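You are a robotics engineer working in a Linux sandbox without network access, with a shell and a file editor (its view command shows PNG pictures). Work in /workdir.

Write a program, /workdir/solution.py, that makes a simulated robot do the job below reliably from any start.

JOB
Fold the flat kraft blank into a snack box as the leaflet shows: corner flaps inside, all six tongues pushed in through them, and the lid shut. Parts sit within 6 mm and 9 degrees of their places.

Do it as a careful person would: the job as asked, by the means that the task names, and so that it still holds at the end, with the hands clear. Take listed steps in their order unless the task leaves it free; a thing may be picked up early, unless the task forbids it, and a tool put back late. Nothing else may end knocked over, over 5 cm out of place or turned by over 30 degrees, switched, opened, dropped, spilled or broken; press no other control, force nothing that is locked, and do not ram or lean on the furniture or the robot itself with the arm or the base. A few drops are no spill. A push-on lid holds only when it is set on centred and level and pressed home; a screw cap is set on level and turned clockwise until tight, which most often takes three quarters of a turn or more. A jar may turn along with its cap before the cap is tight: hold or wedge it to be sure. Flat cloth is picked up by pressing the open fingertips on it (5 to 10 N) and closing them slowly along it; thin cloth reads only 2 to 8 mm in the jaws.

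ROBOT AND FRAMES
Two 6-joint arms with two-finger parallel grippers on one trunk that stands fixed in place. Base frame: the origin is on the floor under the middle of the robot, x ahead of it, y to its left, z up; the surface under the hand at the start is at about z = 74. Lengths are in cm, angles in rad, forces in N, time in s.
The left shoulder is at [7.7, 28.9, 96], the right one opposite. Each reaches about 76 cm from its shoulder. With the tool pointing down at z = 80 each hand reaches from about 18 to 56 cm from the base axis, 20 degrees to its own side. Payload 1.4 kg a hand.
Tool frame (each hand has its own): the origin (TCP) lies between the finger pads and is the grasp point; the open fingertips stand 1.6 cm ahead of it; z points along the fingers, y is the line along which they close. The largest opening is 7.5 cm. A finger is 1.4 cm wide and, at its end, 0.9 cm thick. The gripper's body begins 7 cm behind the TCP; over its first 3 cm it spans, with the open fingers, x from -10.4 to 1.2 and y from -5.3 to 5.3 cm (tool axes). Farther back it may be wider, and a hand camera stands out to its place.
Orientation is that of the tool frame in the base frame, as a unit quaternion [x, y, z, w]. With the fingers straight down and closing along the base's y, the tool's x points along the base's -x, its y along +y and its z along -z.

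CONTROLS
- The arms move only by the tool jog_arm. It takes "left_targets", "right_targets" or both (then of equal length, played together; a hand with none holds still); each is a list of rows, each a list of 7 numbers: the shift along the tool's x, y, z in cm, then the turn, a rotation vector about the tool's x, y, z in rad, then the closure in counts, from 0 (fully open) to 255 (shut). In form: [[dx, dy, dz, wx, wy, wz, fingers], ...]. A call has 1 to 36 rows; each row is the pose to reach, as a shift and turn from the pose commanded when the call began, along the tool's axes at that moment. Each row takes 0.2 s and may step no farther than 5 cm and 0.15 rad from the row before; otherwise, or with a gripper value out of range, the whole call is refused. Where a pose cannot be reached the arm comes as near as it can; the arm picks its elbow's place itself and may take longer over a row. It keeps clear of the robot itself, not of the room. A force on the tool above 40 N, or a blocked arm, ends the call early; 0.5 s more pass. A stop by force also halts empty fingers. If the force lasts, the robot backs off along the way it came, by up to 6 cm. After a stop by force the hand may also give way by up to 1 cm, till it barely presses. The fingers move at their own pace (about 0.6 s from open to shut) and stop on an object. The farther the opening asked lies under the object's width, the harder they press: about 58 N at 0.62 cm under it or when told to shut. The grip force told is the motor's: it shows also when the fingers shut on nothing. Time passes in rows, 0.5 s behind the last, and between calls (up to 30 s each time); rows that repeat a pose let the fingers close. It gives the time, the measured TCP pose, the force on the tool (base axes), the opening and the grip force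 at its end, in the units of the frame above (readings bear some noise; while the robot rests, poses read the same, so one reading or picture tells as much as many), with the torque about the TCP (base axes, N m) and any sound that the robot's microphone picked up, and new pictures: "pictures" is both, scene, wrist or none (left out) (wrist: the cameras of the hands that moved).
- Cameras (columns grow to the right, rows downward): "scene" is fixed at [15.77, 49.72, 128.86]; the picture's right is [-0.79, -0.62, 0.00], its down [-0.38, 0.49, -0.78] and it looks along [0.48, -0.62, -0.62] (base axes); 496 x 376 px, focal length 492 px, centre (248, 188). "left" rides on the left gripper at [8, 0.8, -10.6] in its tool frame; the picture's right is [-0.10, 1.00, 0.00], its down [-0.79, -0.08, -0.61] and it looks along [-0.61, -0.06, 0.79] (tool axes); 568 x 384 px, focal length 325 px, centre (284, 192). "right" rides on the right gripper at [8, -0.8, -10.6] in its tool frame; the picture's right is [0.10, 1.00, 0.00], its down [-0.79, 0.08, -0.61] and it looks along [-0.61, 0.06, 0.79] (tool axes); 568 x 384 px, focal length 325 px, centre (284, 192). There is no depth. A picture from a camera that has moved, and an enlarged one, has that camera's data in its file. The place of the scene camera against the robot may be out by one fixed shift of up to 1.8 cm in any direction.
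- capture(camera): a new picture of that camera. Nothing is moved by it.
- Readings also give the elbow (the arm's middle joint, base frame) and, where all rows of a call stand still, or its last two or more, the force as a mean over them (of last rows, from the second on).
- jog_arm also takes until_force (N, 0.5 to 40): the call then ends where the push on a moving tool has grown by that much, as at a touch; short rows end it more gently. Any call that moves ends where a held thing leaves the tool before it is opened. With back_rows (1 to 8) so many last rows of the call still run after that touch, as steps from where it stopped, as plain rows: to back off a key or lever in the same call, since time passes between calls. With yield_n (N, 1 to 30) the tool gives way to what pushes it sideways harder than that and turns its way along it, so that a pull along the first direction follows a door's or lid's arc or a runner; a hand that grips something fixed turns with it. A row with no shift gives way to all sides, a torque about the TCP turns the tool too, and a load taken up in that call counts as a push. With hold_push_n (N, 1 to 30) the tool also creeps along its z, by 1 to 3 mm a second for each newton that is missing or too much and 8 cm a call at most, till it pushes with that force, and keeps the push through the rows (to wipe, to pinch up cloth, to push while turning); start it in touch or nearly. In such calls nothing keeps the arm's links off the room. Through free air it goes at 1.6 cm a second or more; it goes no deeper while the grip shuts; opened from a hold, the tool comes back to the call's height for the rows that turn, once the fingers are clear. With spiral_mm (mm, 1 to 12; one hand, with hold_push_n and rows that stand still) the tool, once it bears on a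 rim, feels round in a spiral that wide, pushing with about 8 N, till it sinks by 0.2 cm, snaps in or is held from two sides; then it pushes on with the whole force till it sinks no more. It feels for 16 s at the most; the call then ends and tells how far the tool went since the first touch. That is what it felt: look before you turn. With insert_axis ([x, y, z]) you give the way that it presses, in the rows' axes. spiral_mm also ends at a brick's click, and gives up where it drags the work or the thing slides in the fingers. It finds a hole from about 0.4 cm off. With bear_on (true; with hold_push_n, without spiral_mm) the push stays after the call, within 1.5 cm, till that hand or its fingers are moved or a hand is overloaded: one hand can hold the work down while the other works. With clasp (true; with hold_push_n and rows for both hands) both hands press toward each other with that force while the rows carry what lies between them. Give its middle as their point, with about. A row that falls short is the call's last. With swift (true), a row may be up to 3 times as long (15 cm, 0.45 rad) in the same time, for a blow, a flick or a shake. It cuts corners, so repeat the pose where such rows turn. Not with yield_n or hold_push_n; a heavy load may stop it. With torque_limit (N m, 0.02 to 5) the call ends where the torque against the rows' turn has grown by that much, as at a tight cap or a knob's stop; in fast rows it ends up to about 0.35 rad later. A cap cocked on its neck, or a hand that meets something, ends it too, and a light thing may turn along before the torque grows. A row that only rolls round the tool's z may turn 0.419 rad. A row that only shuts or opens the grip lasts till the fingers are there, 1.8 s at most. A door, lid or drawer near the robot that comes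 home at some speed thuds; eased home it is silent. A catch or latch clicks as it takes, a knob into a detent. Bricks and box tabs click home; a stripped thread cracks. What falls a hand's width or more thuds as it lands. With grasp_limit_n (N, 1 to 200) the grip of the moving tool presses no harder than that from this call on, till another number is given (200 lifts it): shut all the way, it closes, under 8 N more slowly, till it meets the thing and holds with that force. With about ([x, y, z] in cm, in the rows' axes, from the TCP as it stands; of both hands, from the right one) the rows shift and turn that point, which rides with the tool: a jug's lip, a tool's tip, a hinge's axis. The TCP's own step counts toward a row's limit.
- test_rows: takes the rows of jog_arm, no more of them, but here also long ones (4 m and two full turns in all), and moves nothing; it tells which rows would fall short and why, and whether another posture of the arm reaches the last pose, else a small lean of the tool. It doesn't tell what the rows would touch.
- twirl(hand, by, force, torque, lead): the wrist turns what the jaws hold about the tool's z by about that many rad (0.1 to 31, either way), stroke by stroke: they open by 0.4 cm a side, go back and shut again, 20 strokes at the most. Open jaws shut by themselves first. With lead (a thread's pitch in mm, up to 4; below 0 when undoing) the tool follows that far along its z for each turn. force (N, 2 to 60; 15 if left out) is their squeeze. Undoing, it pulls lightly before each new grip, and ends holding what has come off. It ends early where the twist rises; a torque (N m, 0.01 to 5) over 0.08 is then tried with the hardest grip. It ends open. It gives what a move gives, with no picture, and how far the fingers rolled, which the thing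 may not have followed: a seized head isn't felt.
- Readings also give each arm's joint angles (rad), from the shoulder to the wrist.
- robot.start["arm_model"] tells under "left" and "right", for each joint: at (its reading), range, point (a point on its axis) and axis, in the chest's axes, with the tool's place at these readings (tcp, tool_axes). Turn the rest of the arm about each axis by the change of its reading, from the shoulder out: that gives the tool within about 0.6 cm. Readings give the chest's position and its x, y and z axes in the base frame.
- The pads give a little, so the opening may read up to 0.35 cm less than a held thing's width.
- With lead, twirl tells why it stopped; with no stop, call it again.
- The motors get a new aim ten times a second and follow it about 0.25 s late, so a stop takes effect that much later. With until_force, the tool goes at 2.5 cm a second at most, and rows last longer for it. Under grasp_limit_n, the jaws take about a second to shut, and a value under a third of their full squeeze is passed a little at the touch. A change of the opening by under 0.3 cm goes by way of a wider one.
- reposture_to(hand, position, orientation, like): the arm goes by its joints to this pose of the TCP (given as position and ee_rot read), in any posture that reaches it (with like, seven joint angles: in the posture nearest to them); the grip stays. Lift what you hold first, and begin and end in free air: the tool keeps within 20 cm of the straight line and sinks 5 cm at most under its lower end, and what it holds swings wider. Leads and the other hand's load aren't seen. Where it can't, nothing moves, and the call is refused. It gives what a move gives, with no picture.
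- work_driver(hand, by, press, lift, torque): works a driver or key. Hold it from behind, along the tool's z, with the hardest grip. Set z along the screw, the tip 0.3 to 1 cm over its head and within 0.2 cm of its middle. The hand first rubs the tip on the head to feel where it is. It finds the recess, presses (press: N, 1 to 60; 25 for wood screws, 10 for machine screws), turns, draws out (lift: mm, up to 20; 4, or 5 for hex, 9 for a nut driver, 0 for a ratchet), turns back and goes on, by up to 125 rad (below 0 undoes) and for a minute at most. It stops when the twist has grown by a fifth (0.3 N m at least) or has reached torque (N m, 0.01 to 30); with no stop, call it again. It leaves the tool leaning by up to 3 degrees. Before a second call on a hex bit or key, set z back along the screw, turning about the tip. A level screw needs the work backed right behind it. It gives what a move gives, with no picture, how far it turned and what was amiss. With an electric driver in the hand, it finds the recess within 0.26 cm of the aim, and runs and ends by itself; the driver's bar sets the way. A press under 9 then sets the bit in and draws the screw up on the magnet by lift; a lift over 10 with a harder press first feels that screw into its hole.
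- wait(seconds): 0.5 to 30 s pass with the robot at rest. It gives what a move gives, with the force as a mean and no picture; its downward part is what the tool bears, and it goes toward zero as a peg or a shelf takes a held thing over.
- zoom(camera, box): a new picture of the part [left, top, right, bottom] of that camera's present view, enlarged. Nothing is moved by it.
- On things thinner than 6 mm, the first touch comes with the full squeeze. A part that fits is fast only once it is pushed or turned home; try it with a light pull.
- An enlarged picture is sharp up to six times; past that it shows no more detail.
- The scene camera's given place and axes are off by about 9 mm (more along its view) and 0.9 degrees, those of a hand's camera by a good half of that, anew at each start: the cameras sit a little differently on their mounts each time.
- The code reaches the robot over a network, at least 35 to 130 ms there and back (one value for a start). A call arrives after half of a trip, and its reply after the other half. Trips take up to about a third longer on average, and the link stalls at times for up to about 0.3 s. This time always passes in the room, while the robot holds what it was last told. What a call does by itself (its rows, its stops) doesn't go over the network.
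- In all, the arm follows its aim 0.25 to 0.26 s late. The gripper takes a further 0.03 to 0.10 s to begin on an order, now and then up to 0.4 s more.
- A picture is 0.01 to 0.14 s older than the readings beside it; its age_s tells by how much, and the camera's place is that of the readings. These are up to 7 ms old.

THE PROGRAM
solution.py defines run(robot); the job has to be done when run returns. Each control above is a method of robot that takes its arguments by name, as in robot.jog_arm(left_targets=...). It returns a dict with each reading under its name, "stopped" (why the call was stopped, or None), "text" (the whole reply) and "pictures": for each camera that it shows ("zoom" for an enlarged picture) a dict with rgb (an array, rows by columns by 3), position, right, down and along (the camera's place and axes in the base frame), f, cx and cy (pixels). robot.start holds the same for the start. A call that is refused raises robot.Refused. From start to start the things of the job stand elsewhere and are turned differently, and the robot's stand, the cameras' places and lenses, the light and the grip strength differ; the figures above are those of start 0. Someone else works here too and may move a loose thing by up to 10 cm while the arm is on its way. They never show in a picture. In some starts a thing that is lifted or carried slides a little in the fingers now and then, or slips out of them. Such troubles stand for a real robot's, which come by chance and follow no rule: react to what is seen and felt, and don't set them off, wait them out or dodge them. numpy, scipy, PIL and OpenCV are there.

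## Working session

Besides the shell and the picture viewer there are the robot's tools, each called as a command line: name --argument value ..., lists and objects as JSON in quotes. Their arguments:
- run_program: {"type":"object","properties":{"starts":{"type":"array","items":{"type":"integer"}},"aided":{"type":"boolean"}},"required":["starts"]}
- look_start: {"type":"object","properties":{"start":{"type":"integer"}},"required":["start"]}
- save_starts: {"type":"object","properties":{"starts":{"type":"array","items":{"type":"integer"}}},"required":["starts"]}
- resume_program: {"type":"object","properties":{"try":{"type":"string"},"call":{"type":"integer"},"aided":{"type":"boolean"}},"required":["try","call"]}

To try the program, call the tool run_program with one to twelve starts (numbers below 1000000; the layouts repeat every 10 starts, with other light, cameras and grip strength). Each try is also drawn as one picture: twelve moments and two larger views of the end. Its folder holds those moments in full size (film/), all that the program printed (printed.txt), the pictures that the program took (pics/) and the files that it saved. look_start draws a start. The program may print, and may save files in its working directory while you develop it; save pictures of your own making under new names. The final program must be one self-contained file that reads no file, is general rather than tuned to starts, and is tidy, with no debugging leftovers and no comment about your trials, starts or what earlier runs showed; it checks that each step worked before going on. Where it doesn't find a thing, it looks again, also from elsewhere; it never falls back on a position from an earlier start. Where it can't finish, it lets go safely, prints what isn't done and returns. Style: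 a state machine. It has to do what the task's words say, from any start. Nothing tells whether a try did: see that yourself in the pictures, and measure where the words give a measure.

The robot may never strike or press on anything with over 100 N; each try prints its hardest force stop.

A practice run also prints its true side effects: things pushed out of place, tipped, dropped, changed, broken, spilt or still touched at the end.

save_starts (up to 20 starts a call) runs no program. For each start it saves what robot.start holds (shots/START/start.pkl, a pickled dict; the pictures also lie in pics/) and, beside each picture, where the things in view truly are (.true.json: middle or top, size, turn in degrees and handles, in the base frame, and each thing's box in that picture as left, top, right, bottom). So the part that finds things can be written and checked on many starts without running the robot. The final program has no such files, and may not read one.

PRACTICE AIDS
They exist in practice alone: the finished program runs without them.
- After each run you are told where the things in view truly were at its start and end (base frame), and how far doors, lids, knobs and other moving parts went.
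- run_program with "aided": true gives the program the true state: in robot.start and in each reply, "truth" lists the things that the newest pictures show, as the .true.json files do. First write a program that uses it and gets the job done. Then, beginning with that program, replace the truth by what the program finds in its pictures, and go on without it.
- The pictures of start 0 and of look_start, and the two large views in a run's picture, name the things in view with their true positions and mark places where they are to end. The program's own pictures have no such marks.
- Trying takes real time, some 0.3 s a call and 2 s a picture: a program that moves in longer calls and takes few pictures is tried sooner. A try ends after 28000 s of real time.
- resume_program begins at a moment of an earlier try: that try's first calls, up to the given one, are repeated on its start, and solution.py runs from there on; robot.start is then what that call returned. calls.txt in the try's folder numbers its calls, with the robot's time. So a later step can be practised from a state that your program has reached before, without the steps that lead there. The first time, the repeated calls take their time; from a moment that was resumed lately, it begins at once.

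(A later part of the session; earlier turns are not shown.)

```bash
cd /workdir; ls; wc -l src/*.py dev/*.py; ls runs | tail -5
```

```text
dev
pics
runs
shots
solution.py
src
start0
    82 src/a_geom.py
   104 src/b_arm.py
   145 src/c_card.py
   225 src/d_vision.py
    32 src/devhook.py
   162 src/e_motion.py
    70 src/f_calib.py
   230 src/g_plan.py
   325 src/h_work.py
    19 dev/an_cal.py
    39 dev/an_err.py
    36 dev/an_tip.py
    21 dev/clearlib.py
    18 dev/des.py
    51 dev/devkit.py
     6 dev/dry.py
    43 dev/exp_flap.py
    51 dev/exp_hook.py
    28 dev/exp_latch.py
    49 dev/exp_place.py
    41 dev/exp_side.py
    78 dev/fit0.py
    26 dev/fit_clear.py
    30 dev/fit_clear2.py
    31 dev/gen_clear.py
    35 dev/kin.py
    82 dev/model.py
    14 dev/mont.py
    86 dev/ops.py
    79 dev/rob.py
    16 dev/top.py
    38 dev/viz.py
    37 dev/xp.py
  2329 total
042_start7
043_start7
044_start7
045_start7
046_start7
```

```bash
cd /workdir; cat src/a_geom.py src/b_arm.py src/c_card.py
```

```text
from devhook import DEV  # DEV
import cv2
import numpy as np
from scipy.ndimage import gaussian_filter1d, maximum_filter, maximum_filter1d
from scipy.sparse.csgraph import dijkstra
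from scipy.spatial.transform import Rotation

# ---------------------------------------------------------------- geometry

X, Y, Z = np.eye(3)
TABLE = 74.0


def vec(*parts):
    return np.array(parts, float)


def unit(v):
    v = np.asarray(v, float)
    return v / np.linalg.norm(v)


def skew(v):
    return np.array([[0, -v[2], v[1]], [v[2], 0, -v[0]], [-v[1], v[0], 0.0]])


def rot(v):
    """The rotation matrix of a rotation vector."""
    angle = np.linalg.norm(v)
    if angle < 1e-12:
        return np.eye(3)
    k = skew(np.asarray(v) / angle)
    return np.eye(3) + np.sin(angle) * k + (1 - np.cos(angle)) * k @ k


def rotvec(matrix):
    return Rotation.from_matrix(matrix).as_rotvec()


def turn(axis, degrees):
    return rot(unit(axis) * np.radians(degrees))


class Pose:
    """A rigid frame. `a @ b` chains frames, or carries points out of frame a."""

    def __init__(self, p=(0, 0, 0), R=np.eye(3)):
        self.p, self.R = np.array(p, float), np.array(R, float)

    def __matmul__(self, other):
        if isinstance(other, Pose):
            return Pose(self.p + self.R @ other.p, self.R @ other.R)
        return np.asarray(other, float) @ self.R.T + self.p

    def inv(self):
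        return Pose(-self.R.T @ self.p, self.R.T)

    def shifted(self, by):
        return Pose(self.p + by, self.R)

    def backed(self, distance):
        return self.shifted(-distance * self.R[:, 2])

    def toward(self, other, share):
        return Pose(self.p + share * (other.p - self.p), self.R @ rot(share * rotvec(self.R.T @ other.R)))

    def gap(self, other):
        return np.linalg.norm(other.p - self.p), np.linalg.norm(rotvec(self.R.T @ other.R))


def hinge(point, axis, degrees):
    R = turn(axis, degrees)
    return Pose(point - R @ point, R)


def aim(z, x=None, y=None):
    """Tool axes with the fingers along z, and x or y as near as can be to the one given."""
    z = unit(z)
    if x is None:
        x = np.cross(y, z)
    x = unit(x - z * np.dot(x, z))
    return np.c_[x, np.cross(z, x), z]
from a_geom import *  # DEV

# ---------------------------------------------------------------- arm model

TIP = 1.6  # Hand poses in this program are those of the fingertips, this far ahead of the TCP.
JOINT_LOW = vec(-2.583, -1.536, 0.035, -1.536, 0.035, -2.059)
JOINT_HIGH = vec(3.019, 2.059, 3.054, 1.536, 3.107, 2.059)
JOINT_SQUARE = vec(0, 0, np.pi / 2, np.pi / 2, np.pi / 2, 0)
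UPPER_ARM, FOREARM, FOREARM_RISE, WRIST_DROP = 26.4, 24.5, 6.0, 7.4
WRIST_IN_HAND = vec(-4.4, 0, -16.625 - TIP)
LINK_MASS = vec(0, 1.47, 0.98, 0.47, 0.4, 0.6)
DOWN = np.diag([-1.0, 1, -1])

# What is calibrated: joint zeros, shift and turn of the arm's foot, sag per N m, shift and turn of the camera.
ZEROS, FOOT, SAG, MOUNT = slice(0, 6), slice(6, 12), slice(12, 16), slice(16, 22)
CAL_MEAN = np.r_[np.zeros(12), np.radians([0.05, 0.05, 0.5, 0.3]), np.zeros(6)]
CAL_SPREAD = np.r_[np.radians([1.5, 1.5, 1.5, 3, 3, 3]), 1, 1, 0.7, np.radians([0.6, 0.8, 0.5]),
                   np.radians([0.1, 0.15, 0.3, 0.3]), 0.4, 0.4, 0.7, np.radians([0.7, 0.7, 0.7])]


class ArmModel:
    """Kinematics of one arm, both as its motors read and, after calibration, as it truly is."""

    def __init__(self, side):
        self.side = side
        y = 30.0 * side
        self.points = np.array([[6, y, 91.9], [8, y, 96], [8, y, 122.4],
                                [32.5, y, 128.4], [36.45, y, 121], [32.5, y, 117.5]])
        self.axes = np.array([-side * Z, Y, Y, Y, side * X, side * Z])
        self.square = Pose((28.1, y, 104.375 - TIP), DOWN)
        self.cal = CAL_MEAN.copy()
        self.mount = Pose()

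    def forward(self, q):
        """The hand's pose, and each joint's point and axis."""
        R, t, points, axes = np.eye(3), np.zeros(3), [], []
        for point, axis, angle in zip(self.points, self.axes, q - JOINT_SQUARE):
            points.append(R @ point + t)
            axes.append(R @ axis)
            step = rot(axis * angle)
            R, t = R @ step, t + R @ (point - step @ point)
        return Pose(t, R) @ self.square, np.array(points), np.array(axes)

    def inverse(self, p, R):
        """Joint angles for hand places p and axes R, one or many. They are NaN beyond the arm's length."""
        wrist = p + R @ WRIST_IN_HAND - vec(6, 30 * self.side, 96)
        swing = np.arctan2(wrist[..., 1], wrist[..., 0])
        c, s = np.cos(swing)[..., None], np.sin(swing)[..., None]
        ahead, aside, above = c * R[..., 0, :] + s * R[..., 1, :], c * R[..., 1, :] - s * R[..., 0, :], R[..., 2, :]
        pitch, yaw = np.arctan2(-ahead[..., 2], -above[..., 2]), np.arcsin(np.clip(aside[..., 2], -1, 1))
        lead = np.cos(pitch)[..., None] * ahead - np.sin(pitch)[..., None] * above
        out = np.hypot(wrist[..., 0], wrist[..., 1]) - 2 + WRIST_DROP * np.sin(pitch)
        up = wrist[..., 2] + WRIST_DROP * np.cos(pitch)
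        fore, span = np.hypot(FOREARM, FOREARM_RISE), np.hypot(out, up)
        with np.errstate(invalid="ignore"):
            elbow = np.arccos((UPPER_ARM ** 2 + fore ** 2 - span ** 2) / (2 * UPPER_ARM * fore))
            shoulder = np.arctan2(out, up) - np.arcsin(fore * np.sin(elbow) / span)
        bend = np.pi / 2 - elbow + np.arctan2(FOREARM_RISE, FOREARM)
        roll = np.arctan2(-lead[..., 1], -lead[..., 0])
        return JOINT_SQUARE + np.stack([-self.side * swing, shoulder, bend, pitch - shoulder - bend,
                                        self.side * yaw, self.side * roll], -1)

    def load(self, q):
        """Gravity's torque on joints 2 to 5."""
        pose, points, axes = self.forward(q)
        centres = np.array([points[0], (points[1] + points[2]) / 2, (points[2] + points[3]) / 2,
                            points[4], points[5], pose @ (-4, 0, -10.6)])
        return np.array([-0.0981 * np.cross(LINK_MASS[j:] @ (centres[j:] - points[j]), Z) @ axes[j]
                         for j in range(1, 5)])

    def slack(self, q):
        return self.cal[ZEROS] + np.r_[0, self.cal[SAG] * (self.load(q) - vec(10.5, 4.8, 0, 0)), 0]

    def foot(self):
        R = rot(self.cal[FOOT][3:])
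        return Pose(self.points[0] - R @ self.points[0] + self.cal[FOOT][:3], R)

    def true_pose(self, q):
        return self.foot() @ self.forward(q + self.slack(q))[0]

    def joints_for(self, pose, margin=0.03):
        """The motor angles that truly bring the hand to a pose, or None."""
        pose = self.foot().inv() @ pose
        q = self.inverse(pose.p, pose.R)
        if np.isnan(q).any():
            return None
        q = q - self.slack(q - self.cal[ZEROS])
        return q if np.all(q > JOINT_LOW + margin) and np.all(q < JOINT_HIGH - margin) else None

    def camera_in_hand(self):
        return Pose(self.mount.p + self.cal[MOUNT][:3], rot(self.cal[MOUNT][3:]) @ self.mount.R)

    def camera(self, q):
        return self.true_pose(q) @ self.camera_in_hand()

    def camera_slopes(self, q):
        """How the camera shifts and turns, in base axes, with each calibrated number."""
        hand, points, axes = self.forward(q + self.slack(q))
        eye = hand @ self.camera_in_hand().p
        joints = np.r_[np.cross(axes, eye - points).T, axes.T]
        none = np.zeros((3, 3))
        foot = np.block([[np.eye(3), -skew(eye - self.points[0])], [none, np.eye(3)]])
        sag = joints[:, 1:5] * (self.load(q) - vec(10.5, 4.8, 0, 0))
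        return np.c_[joints, foot, sag, np.block([[hand.R, none], [none, hand.R]])]
from b_arm import *  # DEV

# ---------------------------------------------------------------- the card

# The blank's plan, in cm: the origin is the middle of the floor, x runs to the right wall, y to the lid.
# Each part has its parent, a point of its crease, the way it lies from there and its rectangle.
PARTS = {
    "back": (None, (0, 0), (0, 0), (-6.77, 6.77, 5.7, 12.1)),
    "floor": ("back", (0, 5.7), (0, -1), (-6.9, 6.9, -5.7, 5.7)),
    "front": ("floor", (0, -5.7), (0, -1), (-6.77, 6.77, -12.0, -5.7)),
    "lid": ("back", (0, 12.1), (0, 1), (-7.53, 7.53, 12.1, 23.9)),
    "lip": ("lid", (0, 23.9), (0, 1), (-7.38, 7.38, 23.9, 26.8)),
}
SIDES = {"L": -1, "R": 1}
HOLES, TONGUES = {}, {}


def d_shape(middle, way, width, length):
    """The outline of a hole or tongue, from the middle of its straight side."""
    middle, way, radius = vec(*middle), vec(*way), width / 2
    across = vec(way[1], -way[0]) * radius
    arc = [middle + way * (length - radius + radius * np.sin(a)) + across * np.cos(a)
           for a in np.linspace(0, np.pi, 9)]
    return np.array([middle + across] + arc + [middle - across])


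def add_side(n, s):
    for name, parent, near, far, low, high in (
            ("wall", "floor", 6.9, 13.2, -5.7, 5.7), ("frontflap", "front", 6.77, 12.27, -11.9, -5.85),
            ("backflap", "back", 6.77, 10.17, 5.85, 11.9), ("skirt", "lid", 7.53, 10.43, 12.4, 23.88),
            ("lidflap", "lip", 7.38, 11.0, 24.02, 26.77)):
        PARTS[name + n] = (parent, (s * near, (low + high) / 2), (s, 0), (*sorted((s * near, s * far)), low, high))
    for name, parent, x, y, width, length in (
            ("fronttongue", "wall", 12.37, -3.9, 1.84, 1.71), ("backtongue", "wall", 12.37, 3.9, 1.84, 1.71),
            ("lidtongue", "skirt", 9.86, 21.72, 1.46, 1.35)):
        PARTS[name + n] = (parent + n, (s * x, y), (-s, 0), None)
        TONGUES[name + n] = d_shape((s * x, y), (-s, 0), width, length)
    HOLES["frontflap" + n] = d_shape((s * 8.57, -11.39), (0, 1), 2.1, 2.04)
    HOLES["backflap" + n] = d_shape((s * 8.57, 11.39), (0, -1), 2.1, 2.04)
    HOLES["lidflap" + n] = d_shape((s * 9.54, 26.37), (0, -1), 1.7, 1.65)


for side_name, side_sign in SIDES.items():
    add_side(side_name, side_sign)
NAMES = list(PARTS)
PANELS = [name for name in NAMES if PARTS[name][3]]
AS_CUT = dict.fromkeys(NAMES, 0.0) | dict.fromkeys(("front", "wallL", "wallR", "skirtL", "skirtR", "lip"), 12.0)


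def creases_to(name):
    return [name] + creases_to(PARTS[name][0]) if PARTS[name][0] else []


MOVED_BY = np.array([[crease in creases_to(name) for crease in NAMES] for name in NAMES], float)


class Card:
    """The card's state: the pose of its back wall's plane and the angle of every crease, in degrees."""

    def __init__(self, pose, angles):
        self.pose, self.angles = pose, dict(angles)
        self.frames, self.creases = {"back": pose}, {"back": (pose.p, np.zeros(3))}
        for name in NAMES[1:]:
            parent, point, way, _ = PARTS[name]
            point, axis, frame = vec(*point, 0), vec(way[1], -way[0], 0), self.frames[parent]
            self.frames[name] = frame @ hinge(point, axis, angles[name])
            self.creases[name] = (frame @ point, frame.R @ axis)

    def folded(self, **angles):
        return Card(self.pose, self.angles | angles)

    def moved(self, pose):
        return Card(pose, self.angles)

    def at(self, name, point, off=0.0):
        """Where a point of a part is, or a point so far off its inner face."""
        return self.frames[name] @ (*point, off)

    def corners(self, name):
        x0, x1, y0, y1 = PARTS[name][3]
        return self.frames[name] @ [(x0, y0, 0), (x1, y0, 0), (x1, y1, 0), (x0, y1, 0)]

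    def hides(self, eye, points, margin=0.12):
        """Which points lie behind a panel, seen from the eye."""
        hidden = np.zeros(len(points), bool)
        for name in PANELS:
            x0, x1, y0, y1 = PARTS[name][3]
            back = self.frames[name].inv()
            start, ends = back @ eye, back @ points
            crossing = (start[2] * ends[:, 2] < 0) & (np.abs(ends[:, 2]) > 0.06)
            share = start[2] / np.where(crossing, start[2] - ends[:, 2], 1)
            x, y = (start[:2] + (ends[:, :2] - start[:2]) * share[:, None]).T
            hidden |= crossing & (x > x0 - margin) & (x < x1 + margin) & (y > y0 - margin) & (y < y1 + margin)
        return hidden

    def edge_points(self):
        """Points along all edges and creases, and the direction of the line at each."""
        R = np.array([self.frames[name].R for name in NAMES])[EDGE_PART]
        p = np.array([self.frames[name].p for name in NAMES])[EDGE_PART]
        return np.einsum("nij,nj->ni", R, EDGE_POINT) + p, np.einsum("nij,nj->ni", R, EDGE_WAY)

    def free_edges(self):
        """Which edge points show as a step in brightness rather than as a dark groove."""
        bent = np.array([name in TONGUES and self.angles[name] > 12 for name in NAMES])
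        return (EDGE_KIND == RIM) | bent[EDGE_OWNER]


RIM, CREASE, SLIT = range(3)


def trace_edges():
    rows = []

    def line(name, a, b, kind, trim=0.0, owner=None):
        a, b = vec(*a, 0), vec(*b, 0)
        length = np.linalg.norm(b - a) - 2 * trim
        count = max(1, round(length / 0.35))
        rows.extend((NAMES.index(name), NAMES.index(owner or name), kind,
                     *(a + unit(b - a) * (trim + (k + 0.5) * length / count)), *unit(b - a)) for k in range(count))

    def on_crease(name, middle, axis):
        _, point, way, _ = PARTS[name]
        return way[axis] != 0 and abs(middle[axis] - point[axis]) < 0.01

    for name in PANELS:
        x0, x1, y0, y1 = PARTS[name][3]
        ring = [(x0, y0), (x1, y0), (x1, y1), (x0, y1), (x0, y0)]
        for a, b in zip(ring, ring[1:]):
            middle, axis = (vec(*a) + b) / 2, int(a[1] == b[1])
            if on_crease(name, middle, axis):
                line(name, a, b, CREASE, 0.12)
            elif not any(PARTS[child][0] == name and on_crease(child, middle, axis) for child in PANELS):
                line(name, a, b, RIM, 0.12)
    for name, outline in HOLES.items():
        for a, b in zip(outline, np.roll(outline, 1, 0)):
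            line(name, a, b, RIM)
    for name, outline in TONGUES.items():
        for a, b in zip(outline, outline[1:]):
            line(name, a, b, SLIT)
            line(PARTS[name][0], b, a, SLIT, owner=name)
    rows = np.array(rows)
    return *rows[:, :3].astype(int).T, rows[:, 3:6], rows[:, 6:]


EDGE_PART, EDGE_OWNER, EDGE_KIND, EDGE_POINT, EDGE_WAY = trace_edges()
```

```bash
cd /workdir; cat src/d_vision.py src/e_motion.py src/f_calib.py
```

```text
from c_card import *  # DEV

# ---------------------------------------------------------------- seeing

DARK = 80  # Nothing but the robot is darker than this.


def stated_pose(picture):
    u, _, v = np.linalg.svd(np.c_[picture["right"], picture["down"], picture["along"]])
    return Pose(picture["position"], u @ v)


class View:
    """A picture and the pose of its camera."""

    def __init__(self, picture, pose):
        self.rgb, self.pose, self.prior = picture["rgb"], pose, pose
        self.f, self.centre = picture["f"], vec(picture["cx"], picture["cy"]) - 0.5
        self.size = vec(*self.rgb.shape[1::-1])
        self.tone = np.log(self.rgb.astype("f4") + 12)
        self.dark = cv2.dilate((self.rgb.max(2) < DARK).astype("u1"), np.ones((5, 5))) > 0
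        self.fields = {}

    def project(self, points):
        """Pixels, and the points in the camera's axes."""
        seen = (points - self.pose.p) @ self.pose.R
        return self.centre + self.f * seen[..., :2] / np.maximum(seen[..., 2:], 1), seen

    def inside(self, pixels, seen, border=3):
        return np.all((pixels > border) & (pixels < self.size - 1 - border), -1) & (seen[..., 2] > 2)

    def lines(self, card):
        """Of the card's edge points that face this camera: number, place, pixel, direction, place in the camera."""
        points, ways = card.edge_points()
        index = np.flatnonzero(~card.hides(self.pose.p, points))
        pixels, seen = self.project(points[index])
        along = self.project(points[index] + 0.05 * ways[index])[0] - pixels
        return index, points[index], pixels, along / (np.linalg.norm(along, axis=1)[:, None] + 1e-9), seen

    def read(self, image, pixels):
        return cv2.remap(image, pixels[..., 0].astype("f4"), pixels[..., 1].astype("f4"),
                         cv2.INTER_LINEAR, borderMode=cv2.BORDER_REPLICATE)

    def edge_field(self, blur):
        """The direction of the edges at each pixel, as the cosine and sine of twice its angle."""
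        if blur not in self.fields:
            smooth = cv2.GaussianBlur(self.tone, (0, 0), 1.2)
            gx, gy = cv2.Sobel(smooth, cv2.CV_32F, 1, 0) / 8, cv2.Sobel(smooth, cv2.CV_32F, 0, 1) / 8
            xx, yy, xy = (gx * gx).sum(2), (gy * gy).sum(2), (gx * gy).sum(2)
            field = np.stack([yy - xx, -2 * xy], -1) / (xx + yy + 2e-4)[..., None]
            field[self.dark] = 0
            self.fields[blur] = cv2.GaussianBlur(field, (0, 0), blur) - cv2.GaussianBlur(field, (0, 0), 5 * blur)
        return self.fields[blur]

    def agreement(self, points, ways, blur, toll):
        """How well lines through the points lie on edges of the picture. Each point in open view costs a toll."""
        pixels, seen = self.project(points)
        du, dv = np.moveaxis(self.project(points + 0.05 * ways)[0] - pixels, -1, 0)
        u, v = np.moveaxis(np.clip(pixels + 0.5, 0, self.size - 1).astype(int), -1, 0)
        field = self.edge_field(blur)[v, u]
        value = (field[..., 0] * (du * du - dv * dv) + field[..., 1] * 2 * du * dv) / (du * du + dv * dv + 1e-9)
        return ((value - toll) * (self.inside(pixels, seen) & ~self.dark[v, u])).sum(-1)

    def align(self, card, reach=60):
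        """Turn and shift the camera so that the card's lines lie roughly on those of the picture."""
        half = reach // 2
        field = cv2.resize(self.edge_field(1.5), None, fx=0.5, fy=0.5, interpolation=cv2.INTER_AREA)
        shape, field = field.shape, np.pad(field, ((half, half), (half, half), (0, 0)))
        _, _, pixels, along, seen = self.lines(card)
        angle, best = np.arctan2(along[:, 1], along[:, 0]), (-np.inf,)
        for roll in np.radians(np.arange(-7.5, 7.6, 1.5)):
            for scale in (0.94, 0.97, 1, 1.03, 1.06):
                moved = (pixels - self.centre) @ rot(Z * roll)[:2, :2].T * scale + self.centre
                ok = self.inside(moved, seen)
                cells, twice = (moved[ok] / 2).astype(int), 2 * (angle[ok] + roll)
                stencil = np.zeros(shape, "f4")
                np.add.at(stencil, (cells[:, 1], cells[:, 0]), np.c_[np.cos(twice), np.sin(twice)])
                _, score, _, (u, v) = cv2.minMaxLoc(cv2.matchTemplate(field, stencil, cv2.TM_CCORR))
                best = max(best, (score, roll, scale, 2 * (u - half), 2 * (v - half)))
        _, roll, scale, du, dv = best
        self.pose = self.pose @ Pose(R=rot(vec(dv / self.f, -du / self.f, -roll)))
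        self.pose = self.pose.backed(np.median(seen[:, 2]) * (1 / scale - 1))

    def match(self, card, reach):
        """Look across each line of the card for the picture's edge, within reach pixels."""
        lines = self.lines(card)
        index, points, pixels, along, seen = (item[self.inside(lines[2], lines[4])] for item in lines)
        if not len(index):
            return None
        across, steps = np.c_[-along[:, 1], along[:, 0]], np.arange(-reach - 4, reach + 4.01, 0.5)
        rays = pixels[:, None] + steps[:, None] * across[:, None]
        profile = sum(self.read(self.tone, rays + k * along[:, None]) for k in (-1.5, 0, 1.5)) / 3
        dark = maximum_filter1d(profile.max(2) < np.log(DARK + 12), 9, axis=1)
        step = 2 * np.linalg.norm(gaussian_filter1d(profile, 1.6, axis=1, order=1), axis=2)
        groove = 12 * gaussian_filter1d(profile.mean(2), 2.4, axis=1, order=2)
        strength = np.where(card.free_edges()[index, None], step, groove)
        before, at, after, steps = strength[:, :-2], strength[:, 1:-1], strength[:, 2:], steps[1:-1]
        peak = (at > before) & (at >= after) & (at > 0.008) & ~dark[:, 1:-1] & (np.abs(steps) <= reach)
        trust = np.where(peak, at / (np.abs(at) + 0.03), 0)
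        pick = np.arange(len(index)), (trust * np.exp(-0.85 * (steps / reach) ** 2)).argmax(1)
        bend = np.minimum(before[pick] - 2 * at[pick] + after[pick], -1e-9)
        offset = steps[pick[1]] + 0.5 * np.clip(0.5 * (before[pick] - after[pick]) / bend, -0.5, 0.5)
        slope = np.c_[across, -(across * seen[:, :2]).sum(1) / seen[:, 2]] * self.f / seen[:, 2:]
        return dict(index=index, points=points, slope=slope @ self.pose.R.T, offset=offset, trust=trust[pick],
                    open=~dark[:, dark.shape[1] // 2], scale=self.f / seen[:, 2])


class Fit:
    """Fits the card's pose and creases, and the cameras' poses, to the edges in some views.

    Each is held to its first value within a spread: cm and degrees for poses, degrees for creases."""

    def __init__(self, card, views, pose_spread, crease_spread, view_spread, reaches=(10, 7, 5, 3, 3, 2)):
        self.prior, self.card, self.views = card, card, views
        in_radians = vec(1, 1, 1, *np.radians([1, 1, 1]))
        spread = np.r_[vec(*pose_spread) * in_radians, np.radians([crease_spread.get(n, 0) for n in NAMES]),
                       np.tile(vec(*view_spread) * in_radians, len(views))]
        self.weight = 1 / np.maximum(spread, 1e-5) ** 2
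        for reach in reaches:
            self.step(reach)
        self.matches = [view.match(self.card, 2) for view in views]

    def drift(self):
        def apart(now, then):
            return np.r_[now.p - then.p, rotvec(now.R @ then.R.T)]
        return np.concatenate([apart(self.card.pose, self.prior.pose),
                               np.radians([self.card.angles[n] - self.prior.angles[n] for n in NAMES])]
                              + [apart(view.pose, view.prior) for view in self.views])

    def step(self, reach):
        card, first = self.card, 6 + len(NAMES)
        pivots, axes = (np.array([card.creases[name][k] for name in NAMES]) for k in (0, 1))
        blocks = [np.zeros((0, len(self.weight) + 3))]
        for k, view in enumerate(self.views):
            found = view.match(card, reach)
            if found is None:
                continue
            slope, points = found["slope"], found["points"]
            rows = np.zeros((len(slope), len(self.weight)))
            rows[:, :6] = np.c_[slope, np.cross(points - card.pose.p, slope)]
            rows[:, 6:first] = ((np.cross(points, slope) @ axes.T - slope @ np.cross(axes, pivots).T)
                                * MOVED_BY[EDGE_PART[found["index"]]])
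            rows[:, first + 6 * k:first + 6 * k + 6] = -np.c_[slope, np.cross(points - view.pose.p, slope)]
            noise = np.hypot(max(0.35 * reach, 0.6), 0.025 * found["scale"])
            blocks.append(np.c_[rows, found["offset"], found["trust"], noise])
        table = np.vstack(blocks)
        rows, (offset, trust, noise) = table[:, :-3], table[:, -3:].T
        drift, change = self.drift(), np.zeros(len(self.weight))
        for _ in range(5):
            weight = 0.25 * trust / (noise ** 2 + 2 * (offset - rows @ change) ** 2)
            self.information = rows.T @ (rows * weight[:, None]) + np.diag(self.weight)
            change = np.linalg.solve(self.information, rows.T @ (weight * offset) - self.weight * drift)
        self.card = Card(Pose(card.pose.p + change[:3], rot(change[3:6]) @ card.pose.R),
                         {n: card.angles[n] + np.degrees(d) for n, d in zip(NAMES, change[6:first])})
        for view, d in zip(self.views, change[first:].reshape(-1, 6)):
            view.pose = Pose(view.pose.p + d[:3], rot(d[3:]) @ view.pose.R)

    def support(self, names=NAMES):
        """How many of the edge points of these parts lie on an edge, and how many are in open view."""
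        hits = shown = 0
        for found in filter(None, self.matches):
            mine = np.isin(EDGE_PART[found["index"]], [NAMES.index(name) for name in names]) & found["open"]
            hits += np.sum(mine & (found["trust"] > 0) & (np.abs(found["offset"]) < 0.8 + 0.03 * found["scale"]))
            shown += np.sum(mine)
        return int(hits), int(shown)

    def merit(self):
        hits, shown = self.support()
        return hits - 0.6 * shown

    def share(self, names=NAMES):
        hits, shown = self.support(names)
        return hits / shown if shown else 0.0


def scan_crease(card, name, views):
    """The card with one crease at the angle that the pictures bear out best."""
    mine = MOVED_BY[EDGE_PART, NAMES.index(name)] > 0

    def score(folded):
        points, ways = (item[mine] for item in folded.edge_points())
        shown = [~folded.hides(view.pose.p, points) for view in views]
        return sum(view.agreement(points[k], ways[k], 1.5, 0.15) for view, k in zip(views, shown))

    step = 4 if name in TONGUES else 2
    return max((card.folded(**{name: angle}) for angle in range(0, 135, step)), key=score)


def search_table(card, views, reach, swing, count=4):
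    """The likeliest places of the card within a reach in cm and a swing in degrees of where it was."""
    points, ways = card.edge_points()
    middle, steps = points.mean(0), np.arange(-reach, reach + 0.1, 0.7)
    shifts = np.stack(np.meshgrid(steps, steps, [0]), -1).reshape(-1, 3)
    shown = [np.flatnonzero(~card.hides(view.pose.p, points))[::4] for view in views]
    turns = [hinge(middle, Z, angle) for angle in np.arange(-swing, swing + 1, 3)]
    scores = np.array([sum(view.agreement(way @ points[k] + shifts[:, None], ways[k] @ way.R.T, 4, 0.03)
                           for view, k in zip(views, shown)) for way in turns])
    peaks = np.argwhere(scores == maximum_filter(scores.reshape(len(turns), len(steps), -1), 5).reshape(scores.shape))
    peaks = peaks[np.argsort(-scores[tuple(peaks.T)])[:count]]
    return [card.moved(turns[i].shifted(shifts[j]) @ card.pose) for i, j in peaks]


def recognise(card, views, doubtful=(), slack=(0.03, 0.1)):
    """Fit the card to some views, starting from how it is expected to be. The cameras have slack in cm and degrees."""
    def refine(guess):
        for view in views:
            view.pose = view.prior
        return Fit(guess, views, (0.5, 0.5, 0.03, 0.3, 0.3, 3), dict.fromkeys(NAMES[1:], 4), np.repeat(slack, 3))

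    def mend(fit):
        for name in NAMES[1:]:
            hits, shown = fit.support([name])
            if name in doubtful or (shown >= 10 and hits < 0.6 * shown):
                other = scan_crease(fit.card, name, views)
                if abs(other.angles[name] - fit.card.angles[name]) > 3:
                    fit = max(fit, refine(other), key=Fit.merit)
        return fit

    best = refine(card)
    if best.share() > 0.7:
        best = mend(best)
    if best.share() < 0.85:
        guesses = [best] + [refine(guess) for guess in search_table(card, views, 12, 36)]
        best = mend(max(guesses, key=Fit.merit))
    return best
from d_vision import *  # DEV

# ---------------------------------------------------------------- moving

SHUT, OPEN, WIDEST = 0.0, 7.5, 7.5
FRICTION = vec(2, 5.5, 3.5, 4.5, 3.5, 3.3) / 1000  # How far each joint trails its command, in rad.
STIFFNESS = vec(80, 80, 80, 10, 10, 10) * 100  # Of each joint, in N cm a rad.


class Trouble(Exception):
    """A step did not go as planned."""


class Hand:
    """One arm: its model, what it was last told and what it last read."""

    def __init__(self, name, reply):
        self.name, self.model = name, ArmModel(1 if name == "left" else -1)
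        self.read(reply)
        self.resync()
        self.gap = OPEN

    def read(self, reply):
        self.reading = Pose(reply[self.name + "_position"],
                            Rotation.from_quat(reply[self.name + "_ee_rot"]).as_matrix())
        q = np.delete(vec(*reply[self.name + "_joint angles"]), 2)
        pose, points, axes = self.model.forward(q)
        tcp = pose.backed(TIP).p
        slopes = np.cross(axes, tcp - points).T
        self.q = q + slopes.T @ np.linalg.solve(slopes @ slopes.T + 100 * np.eye(3), self.reading.p - tcp)
        self.opening, self.force = reply[self.name + "_opening"], vec(*reply[self.name + "_force"])

    def resync(self):
        self.sent, self.goal, self.trim = self.reading, self.q, np.zeros(6)
        self.push = self.pushing = np.zeros(3)

    @property
    def pose(self):
        return self.model.true_pose(self.q)

    @property
    def target(self):
        return self.model.true_pose(self.goal)

    def joints_for(self, pose):
        q = self.model.joints_for(pose)
        if q is None:
            raise Trouble(f"the {self.name} hand cannot reach {pose.p.round(1)}")
        return q

    def row(self, q, gap):
        """Take the next aim, led by what friction holds back. Gives the TCP's pose and the closure."""
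        moving = np.clip(np.abs(q - self.goal) / FRICTION, 0, 1)
        self.trim = self.trim + moving * (np.sign(q - self.goal) * FRICTION - self.trim)
        self.goal, self.gap = q, gap
        self.pushing = self.pushing + np.clip(self.push - self.pushing, -1.5, 1.5)
        lead = self.trim + self.levers(q) @ self.pushing / STIFFNESS
        return self.model.forward(q + lead)[0].backed(TIP), 255 * (1 - gap / WIDEST)

    def levers(self, q):
        pose, points, axes = self.model.forward(q)
        return np.cross(axes, pose.p - points)

    def felt(self):
        """The force with which the fingertips push, from how far the joints trail their command."""
        behind = self.model.inverse(self.sent.backed(-TIP).p, self.sent.R) - self.trim - self.q
        return np.linalg.lstsq(self.levers(self.q), STIFFNESS * behind, rcond=None)[0]

    def line(self, poses, step=1.0, gap=None):
        """Joint angles and openings along straight lines through the poses."""
        track, last = [], self.target
        for pose in poses:
            shift, angle = last.gap(pose)
            count = max(1, int(np.ceil(max(shift / step, angle / min(0.11, 0.1 * step)))))
            track += [self.joints_for(last.toward(pose, (k + 1) / count)) for k in range(count)]
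            last = pose
        return [(q, self.gap if gap is None else gap) for q in track]

    def swing(self, joints, gap=None):
        """Joint angles and openings along straight lines in joint space."""
        whole, start = [], self.goal
        for end in joints:
            count = 1
            while True:
                track = [start + (end - start) * k / count for k in range(count + 1)]
                poses = [self.model.forward(q)[0] for q in track]
                worst = max(max(shift / 3.2, angle / 0.125) for shift, angle in map(Pose.gap, poses, poses[1:]))
                if worst <= 1:
                    break
                count = max(count + 1, int(count * worst))
            whole, start = whole + track[1:] + [end], end
        return [(q, self.gap if gap is None else gap) for q in whole]


class Rig:
    """The robot with its two hands and three cameras."""

    def __init__(self, robot):
        self.robot = robot
        self.left, self.right = self.hands = Hand("left", robot.start), Hand("right", robot.start)
        self.sounds = []
        for hand in self.hands:
            hand.model.mount = hand.reading.backed(-TIP).inv() @ stated_pose(robot.start["pictures"][hand.name])

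    def other(self, hand):
        return self.right if hand is self.left else self.left

    def call(self, control, **arguments):
        reply = getattr(self.robot, control)(**arguments)
        if "left_position" in reply:
            for hand in self.hands:
                hand.read(reply)
        return reply

    def play(self, tracks, rest=0, **options):
        """Run the hands along their tracks together. A shorter track waits at its end."""
        count = max(map(len, tracks.values())) + rest
        for first in range(0, count, 36):
            targets = {}
            for hand, track in tracks.items():
                back, rows = hand.sent.inv(), []
                for k in range(first, min(first + 36, count)):
                    hand.sent, closure = hand.row(*track[min(k, len(track) - 1)])
                    shift = back @ hand.sent
                    rows.append([*map(float, shift.p), *map(float, rotvec(shift.R)), int(round(closure))])
                targets[hand.name + "_targets"] = rows
            reply = self.call("jog_arm", **targets, **options)
            if reply["stopped"] or "out of reach" in reply["text"]:
                for hand in tracks:
                    hand.resync()
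                raise Trouble(f"a move ended early: {reply['stopped'] or reply['text']}")
        return reply

    def move(self, hand, *poses, step=1.0, gap=None, rest=0):
        return self.play({hand: hand.line(poses, step, gap)}, rest)

    def swing(self, hand, pose, gap=None, rest=0):
        return self.play({hand: hand.swing([hand.joints_for(pose)], gap)}, rest)

    def grip(self, hand, gap, **options):
        return self.play({hand: [(hand.goal, gap)]}, 1, **options)

    def press(self, hand, force):
        """Let a hand that touches something push on it with this force from now on."""
        hand.push = np.array(force, float)
        self.play({hand: [(hand.goal, hand.gap)]}, int(np.abs(hand.push - hand.pushing).max() / 1.5))

    def settle(self, hand, within=0.08, tries=3):
        """Lead the command until the hand has come to its goal."""
        for _ in range(tries):
            if np.linalg.norm(hand.target.p - hand.pose.p) < within:
                break
            hand.trim = np.clip(hand.trim + 0.9 * (hand.goal - hand.q), -0.03, 0.03)
            self.play({hand: [(hand.goal, hand.gap)]})

    def picture(self, camera, box=None):
        if box is None:
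            return self.call("capture", camera=camera)["pictures"][camera]
        return self.call("zoom", camera=camera, box=[int(edge) for edge in box])["pictures"]["zoom"]

    def view(self, hand, box=None):
        return View(self.picture(hand.name, box), hand.model.camera(hand.q))
from e_motion import *  # DEV

# ---------------------------------------------------------------- calibration

STILL = (0, 0, 0, 0, 0, 0)
FINGER_MARK = vec(0.55, 0.1, -0.1)  # The middle of a fingertip's outline, from the inner edge of its end.


def find_fingertip(view, guess):
    """The pixel in the middle of the last 3 mm of the dark finger whose tip is near the guess."""
    grey = cv2.GaussianBlur(view.rgb.max(2).astype("f4"), (0, 0), 1.0)
    threshold = (np.percentile(grey, 3) + np.percentile(grey, 70)) / 2
    count, labels, stats, _ = cv2.connectedComponentsWithStats((grey < min(threshold, 110)).astype("u1"))
    low = [k for k in range(1, count) if stats[k, 1] + stats[k, 3] == len(grey) and stats[k, 1] > 0]
    if not low:
        return None
    v, u = np.nonzero(labels == max(low, key=lambda k: stats[k, 4]))
    end = v < v.min() + 0.2 * view.f / guess[2]
    return vec(u[end].mean(), v[end].mean())


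class Calibration:
    """Gathers what the hand cameras saw of the still blank and of their own fingers, and fits the arm models."""

    def __init__(self, hands, card):
        self.hands, self.card = hands, card
        self.sights, self.marks = [], []

    def add_sight(self, hand, view, first):
        if first:
            view.align(self.card)
        view.prior = view.pose
        fit = Fit(self.card, [view], STILL, {}, (1, 1, 1, 3, 3, 3), (14, 10, 7, 5, 3, 3, 2, 2))
        hits, shown = fit.support()
        if hits < max(200, 0.65 * shown):
            return False
        self.sights.append((self.hands.index(hand), hand.q, self.card.pose.inv() @ view.pose))
        self.solve()
        return True

    def solve(self):
        size = len(CAL_MEAN)
        for _ in range(3):
            rows = [np.c_[np.diag(1 / np.tile(CAL_SPREAD, 2)), np.zeros((2 * size, 3))],
                    np.c_[np.zeros((3, 2 * size)), np.eye(3) / 100]]
            misses = [(CAL_MEAN - hand.model.cal) / CAL_SPREAD for hand in self.hands] + [np.zeros(3)]
            for k, q, seen in self.sights:
                model, seen = self.hands[k].model, self.card.pose @ seen
                camera, slopes = model.camera(q), np.zeros((6, 2 * size + 3))
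                slopes[:, k * size:(k + 1) * size] = model.camera_slopes(q)
                slopes[:, -3:] = -np.c_[np.eye(6)[:, :2], np.r_[np.cross(Z, seen.p - self.card.pose.p), Z]]
                weigh = np.block([[np.eye(3) / 0.07, -skew(18 * seen.R[:, 2]) / 0.07],
                                  [np.zeros((3, 3)), np.eye(3) / 0.0025]])
                rows.append(weigh @ slopes)
                misses.append(weigh @ np.r_[seen.p - camera.p, rotvec(seen.R @ camera.R.T)])
            for k, point, ray in self.marks:
                camera = self.hands[k].model.camera_in_hand()
                arm = point - camera.p
                seen = arm @ camera.R
                weigh = np.c_[np.eye(2), -seen[:2] / seen[2]] @ camera.R.T / 0.015
                slopes = np.zeros((2, 2 * size + 3))
                slopes[:, k * size + MOUNT.start:k * size + MOUNT.stop] = weigh @ np.c_[-np.eye(3), skew(arm)]
                rows.append(slopes)
                misses.append((ray * seen[2] - seen[:2]) / 0.015)
            change = np.linalg.lstsq(np.vstack(rows), np.concatenate(misses), rcond=None)[0]
            for k, hand in enumerate(self.hands):
                hand.model.cal += change[k * size:(k + 1) * size]
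            pose = self.card.pose
            self.card = self.card.moved(Pose(pose.p + (*change[-3:-1], 0), rot(Z * change[-1]) @ pose.R))
        self.misses = misses[3:]
```

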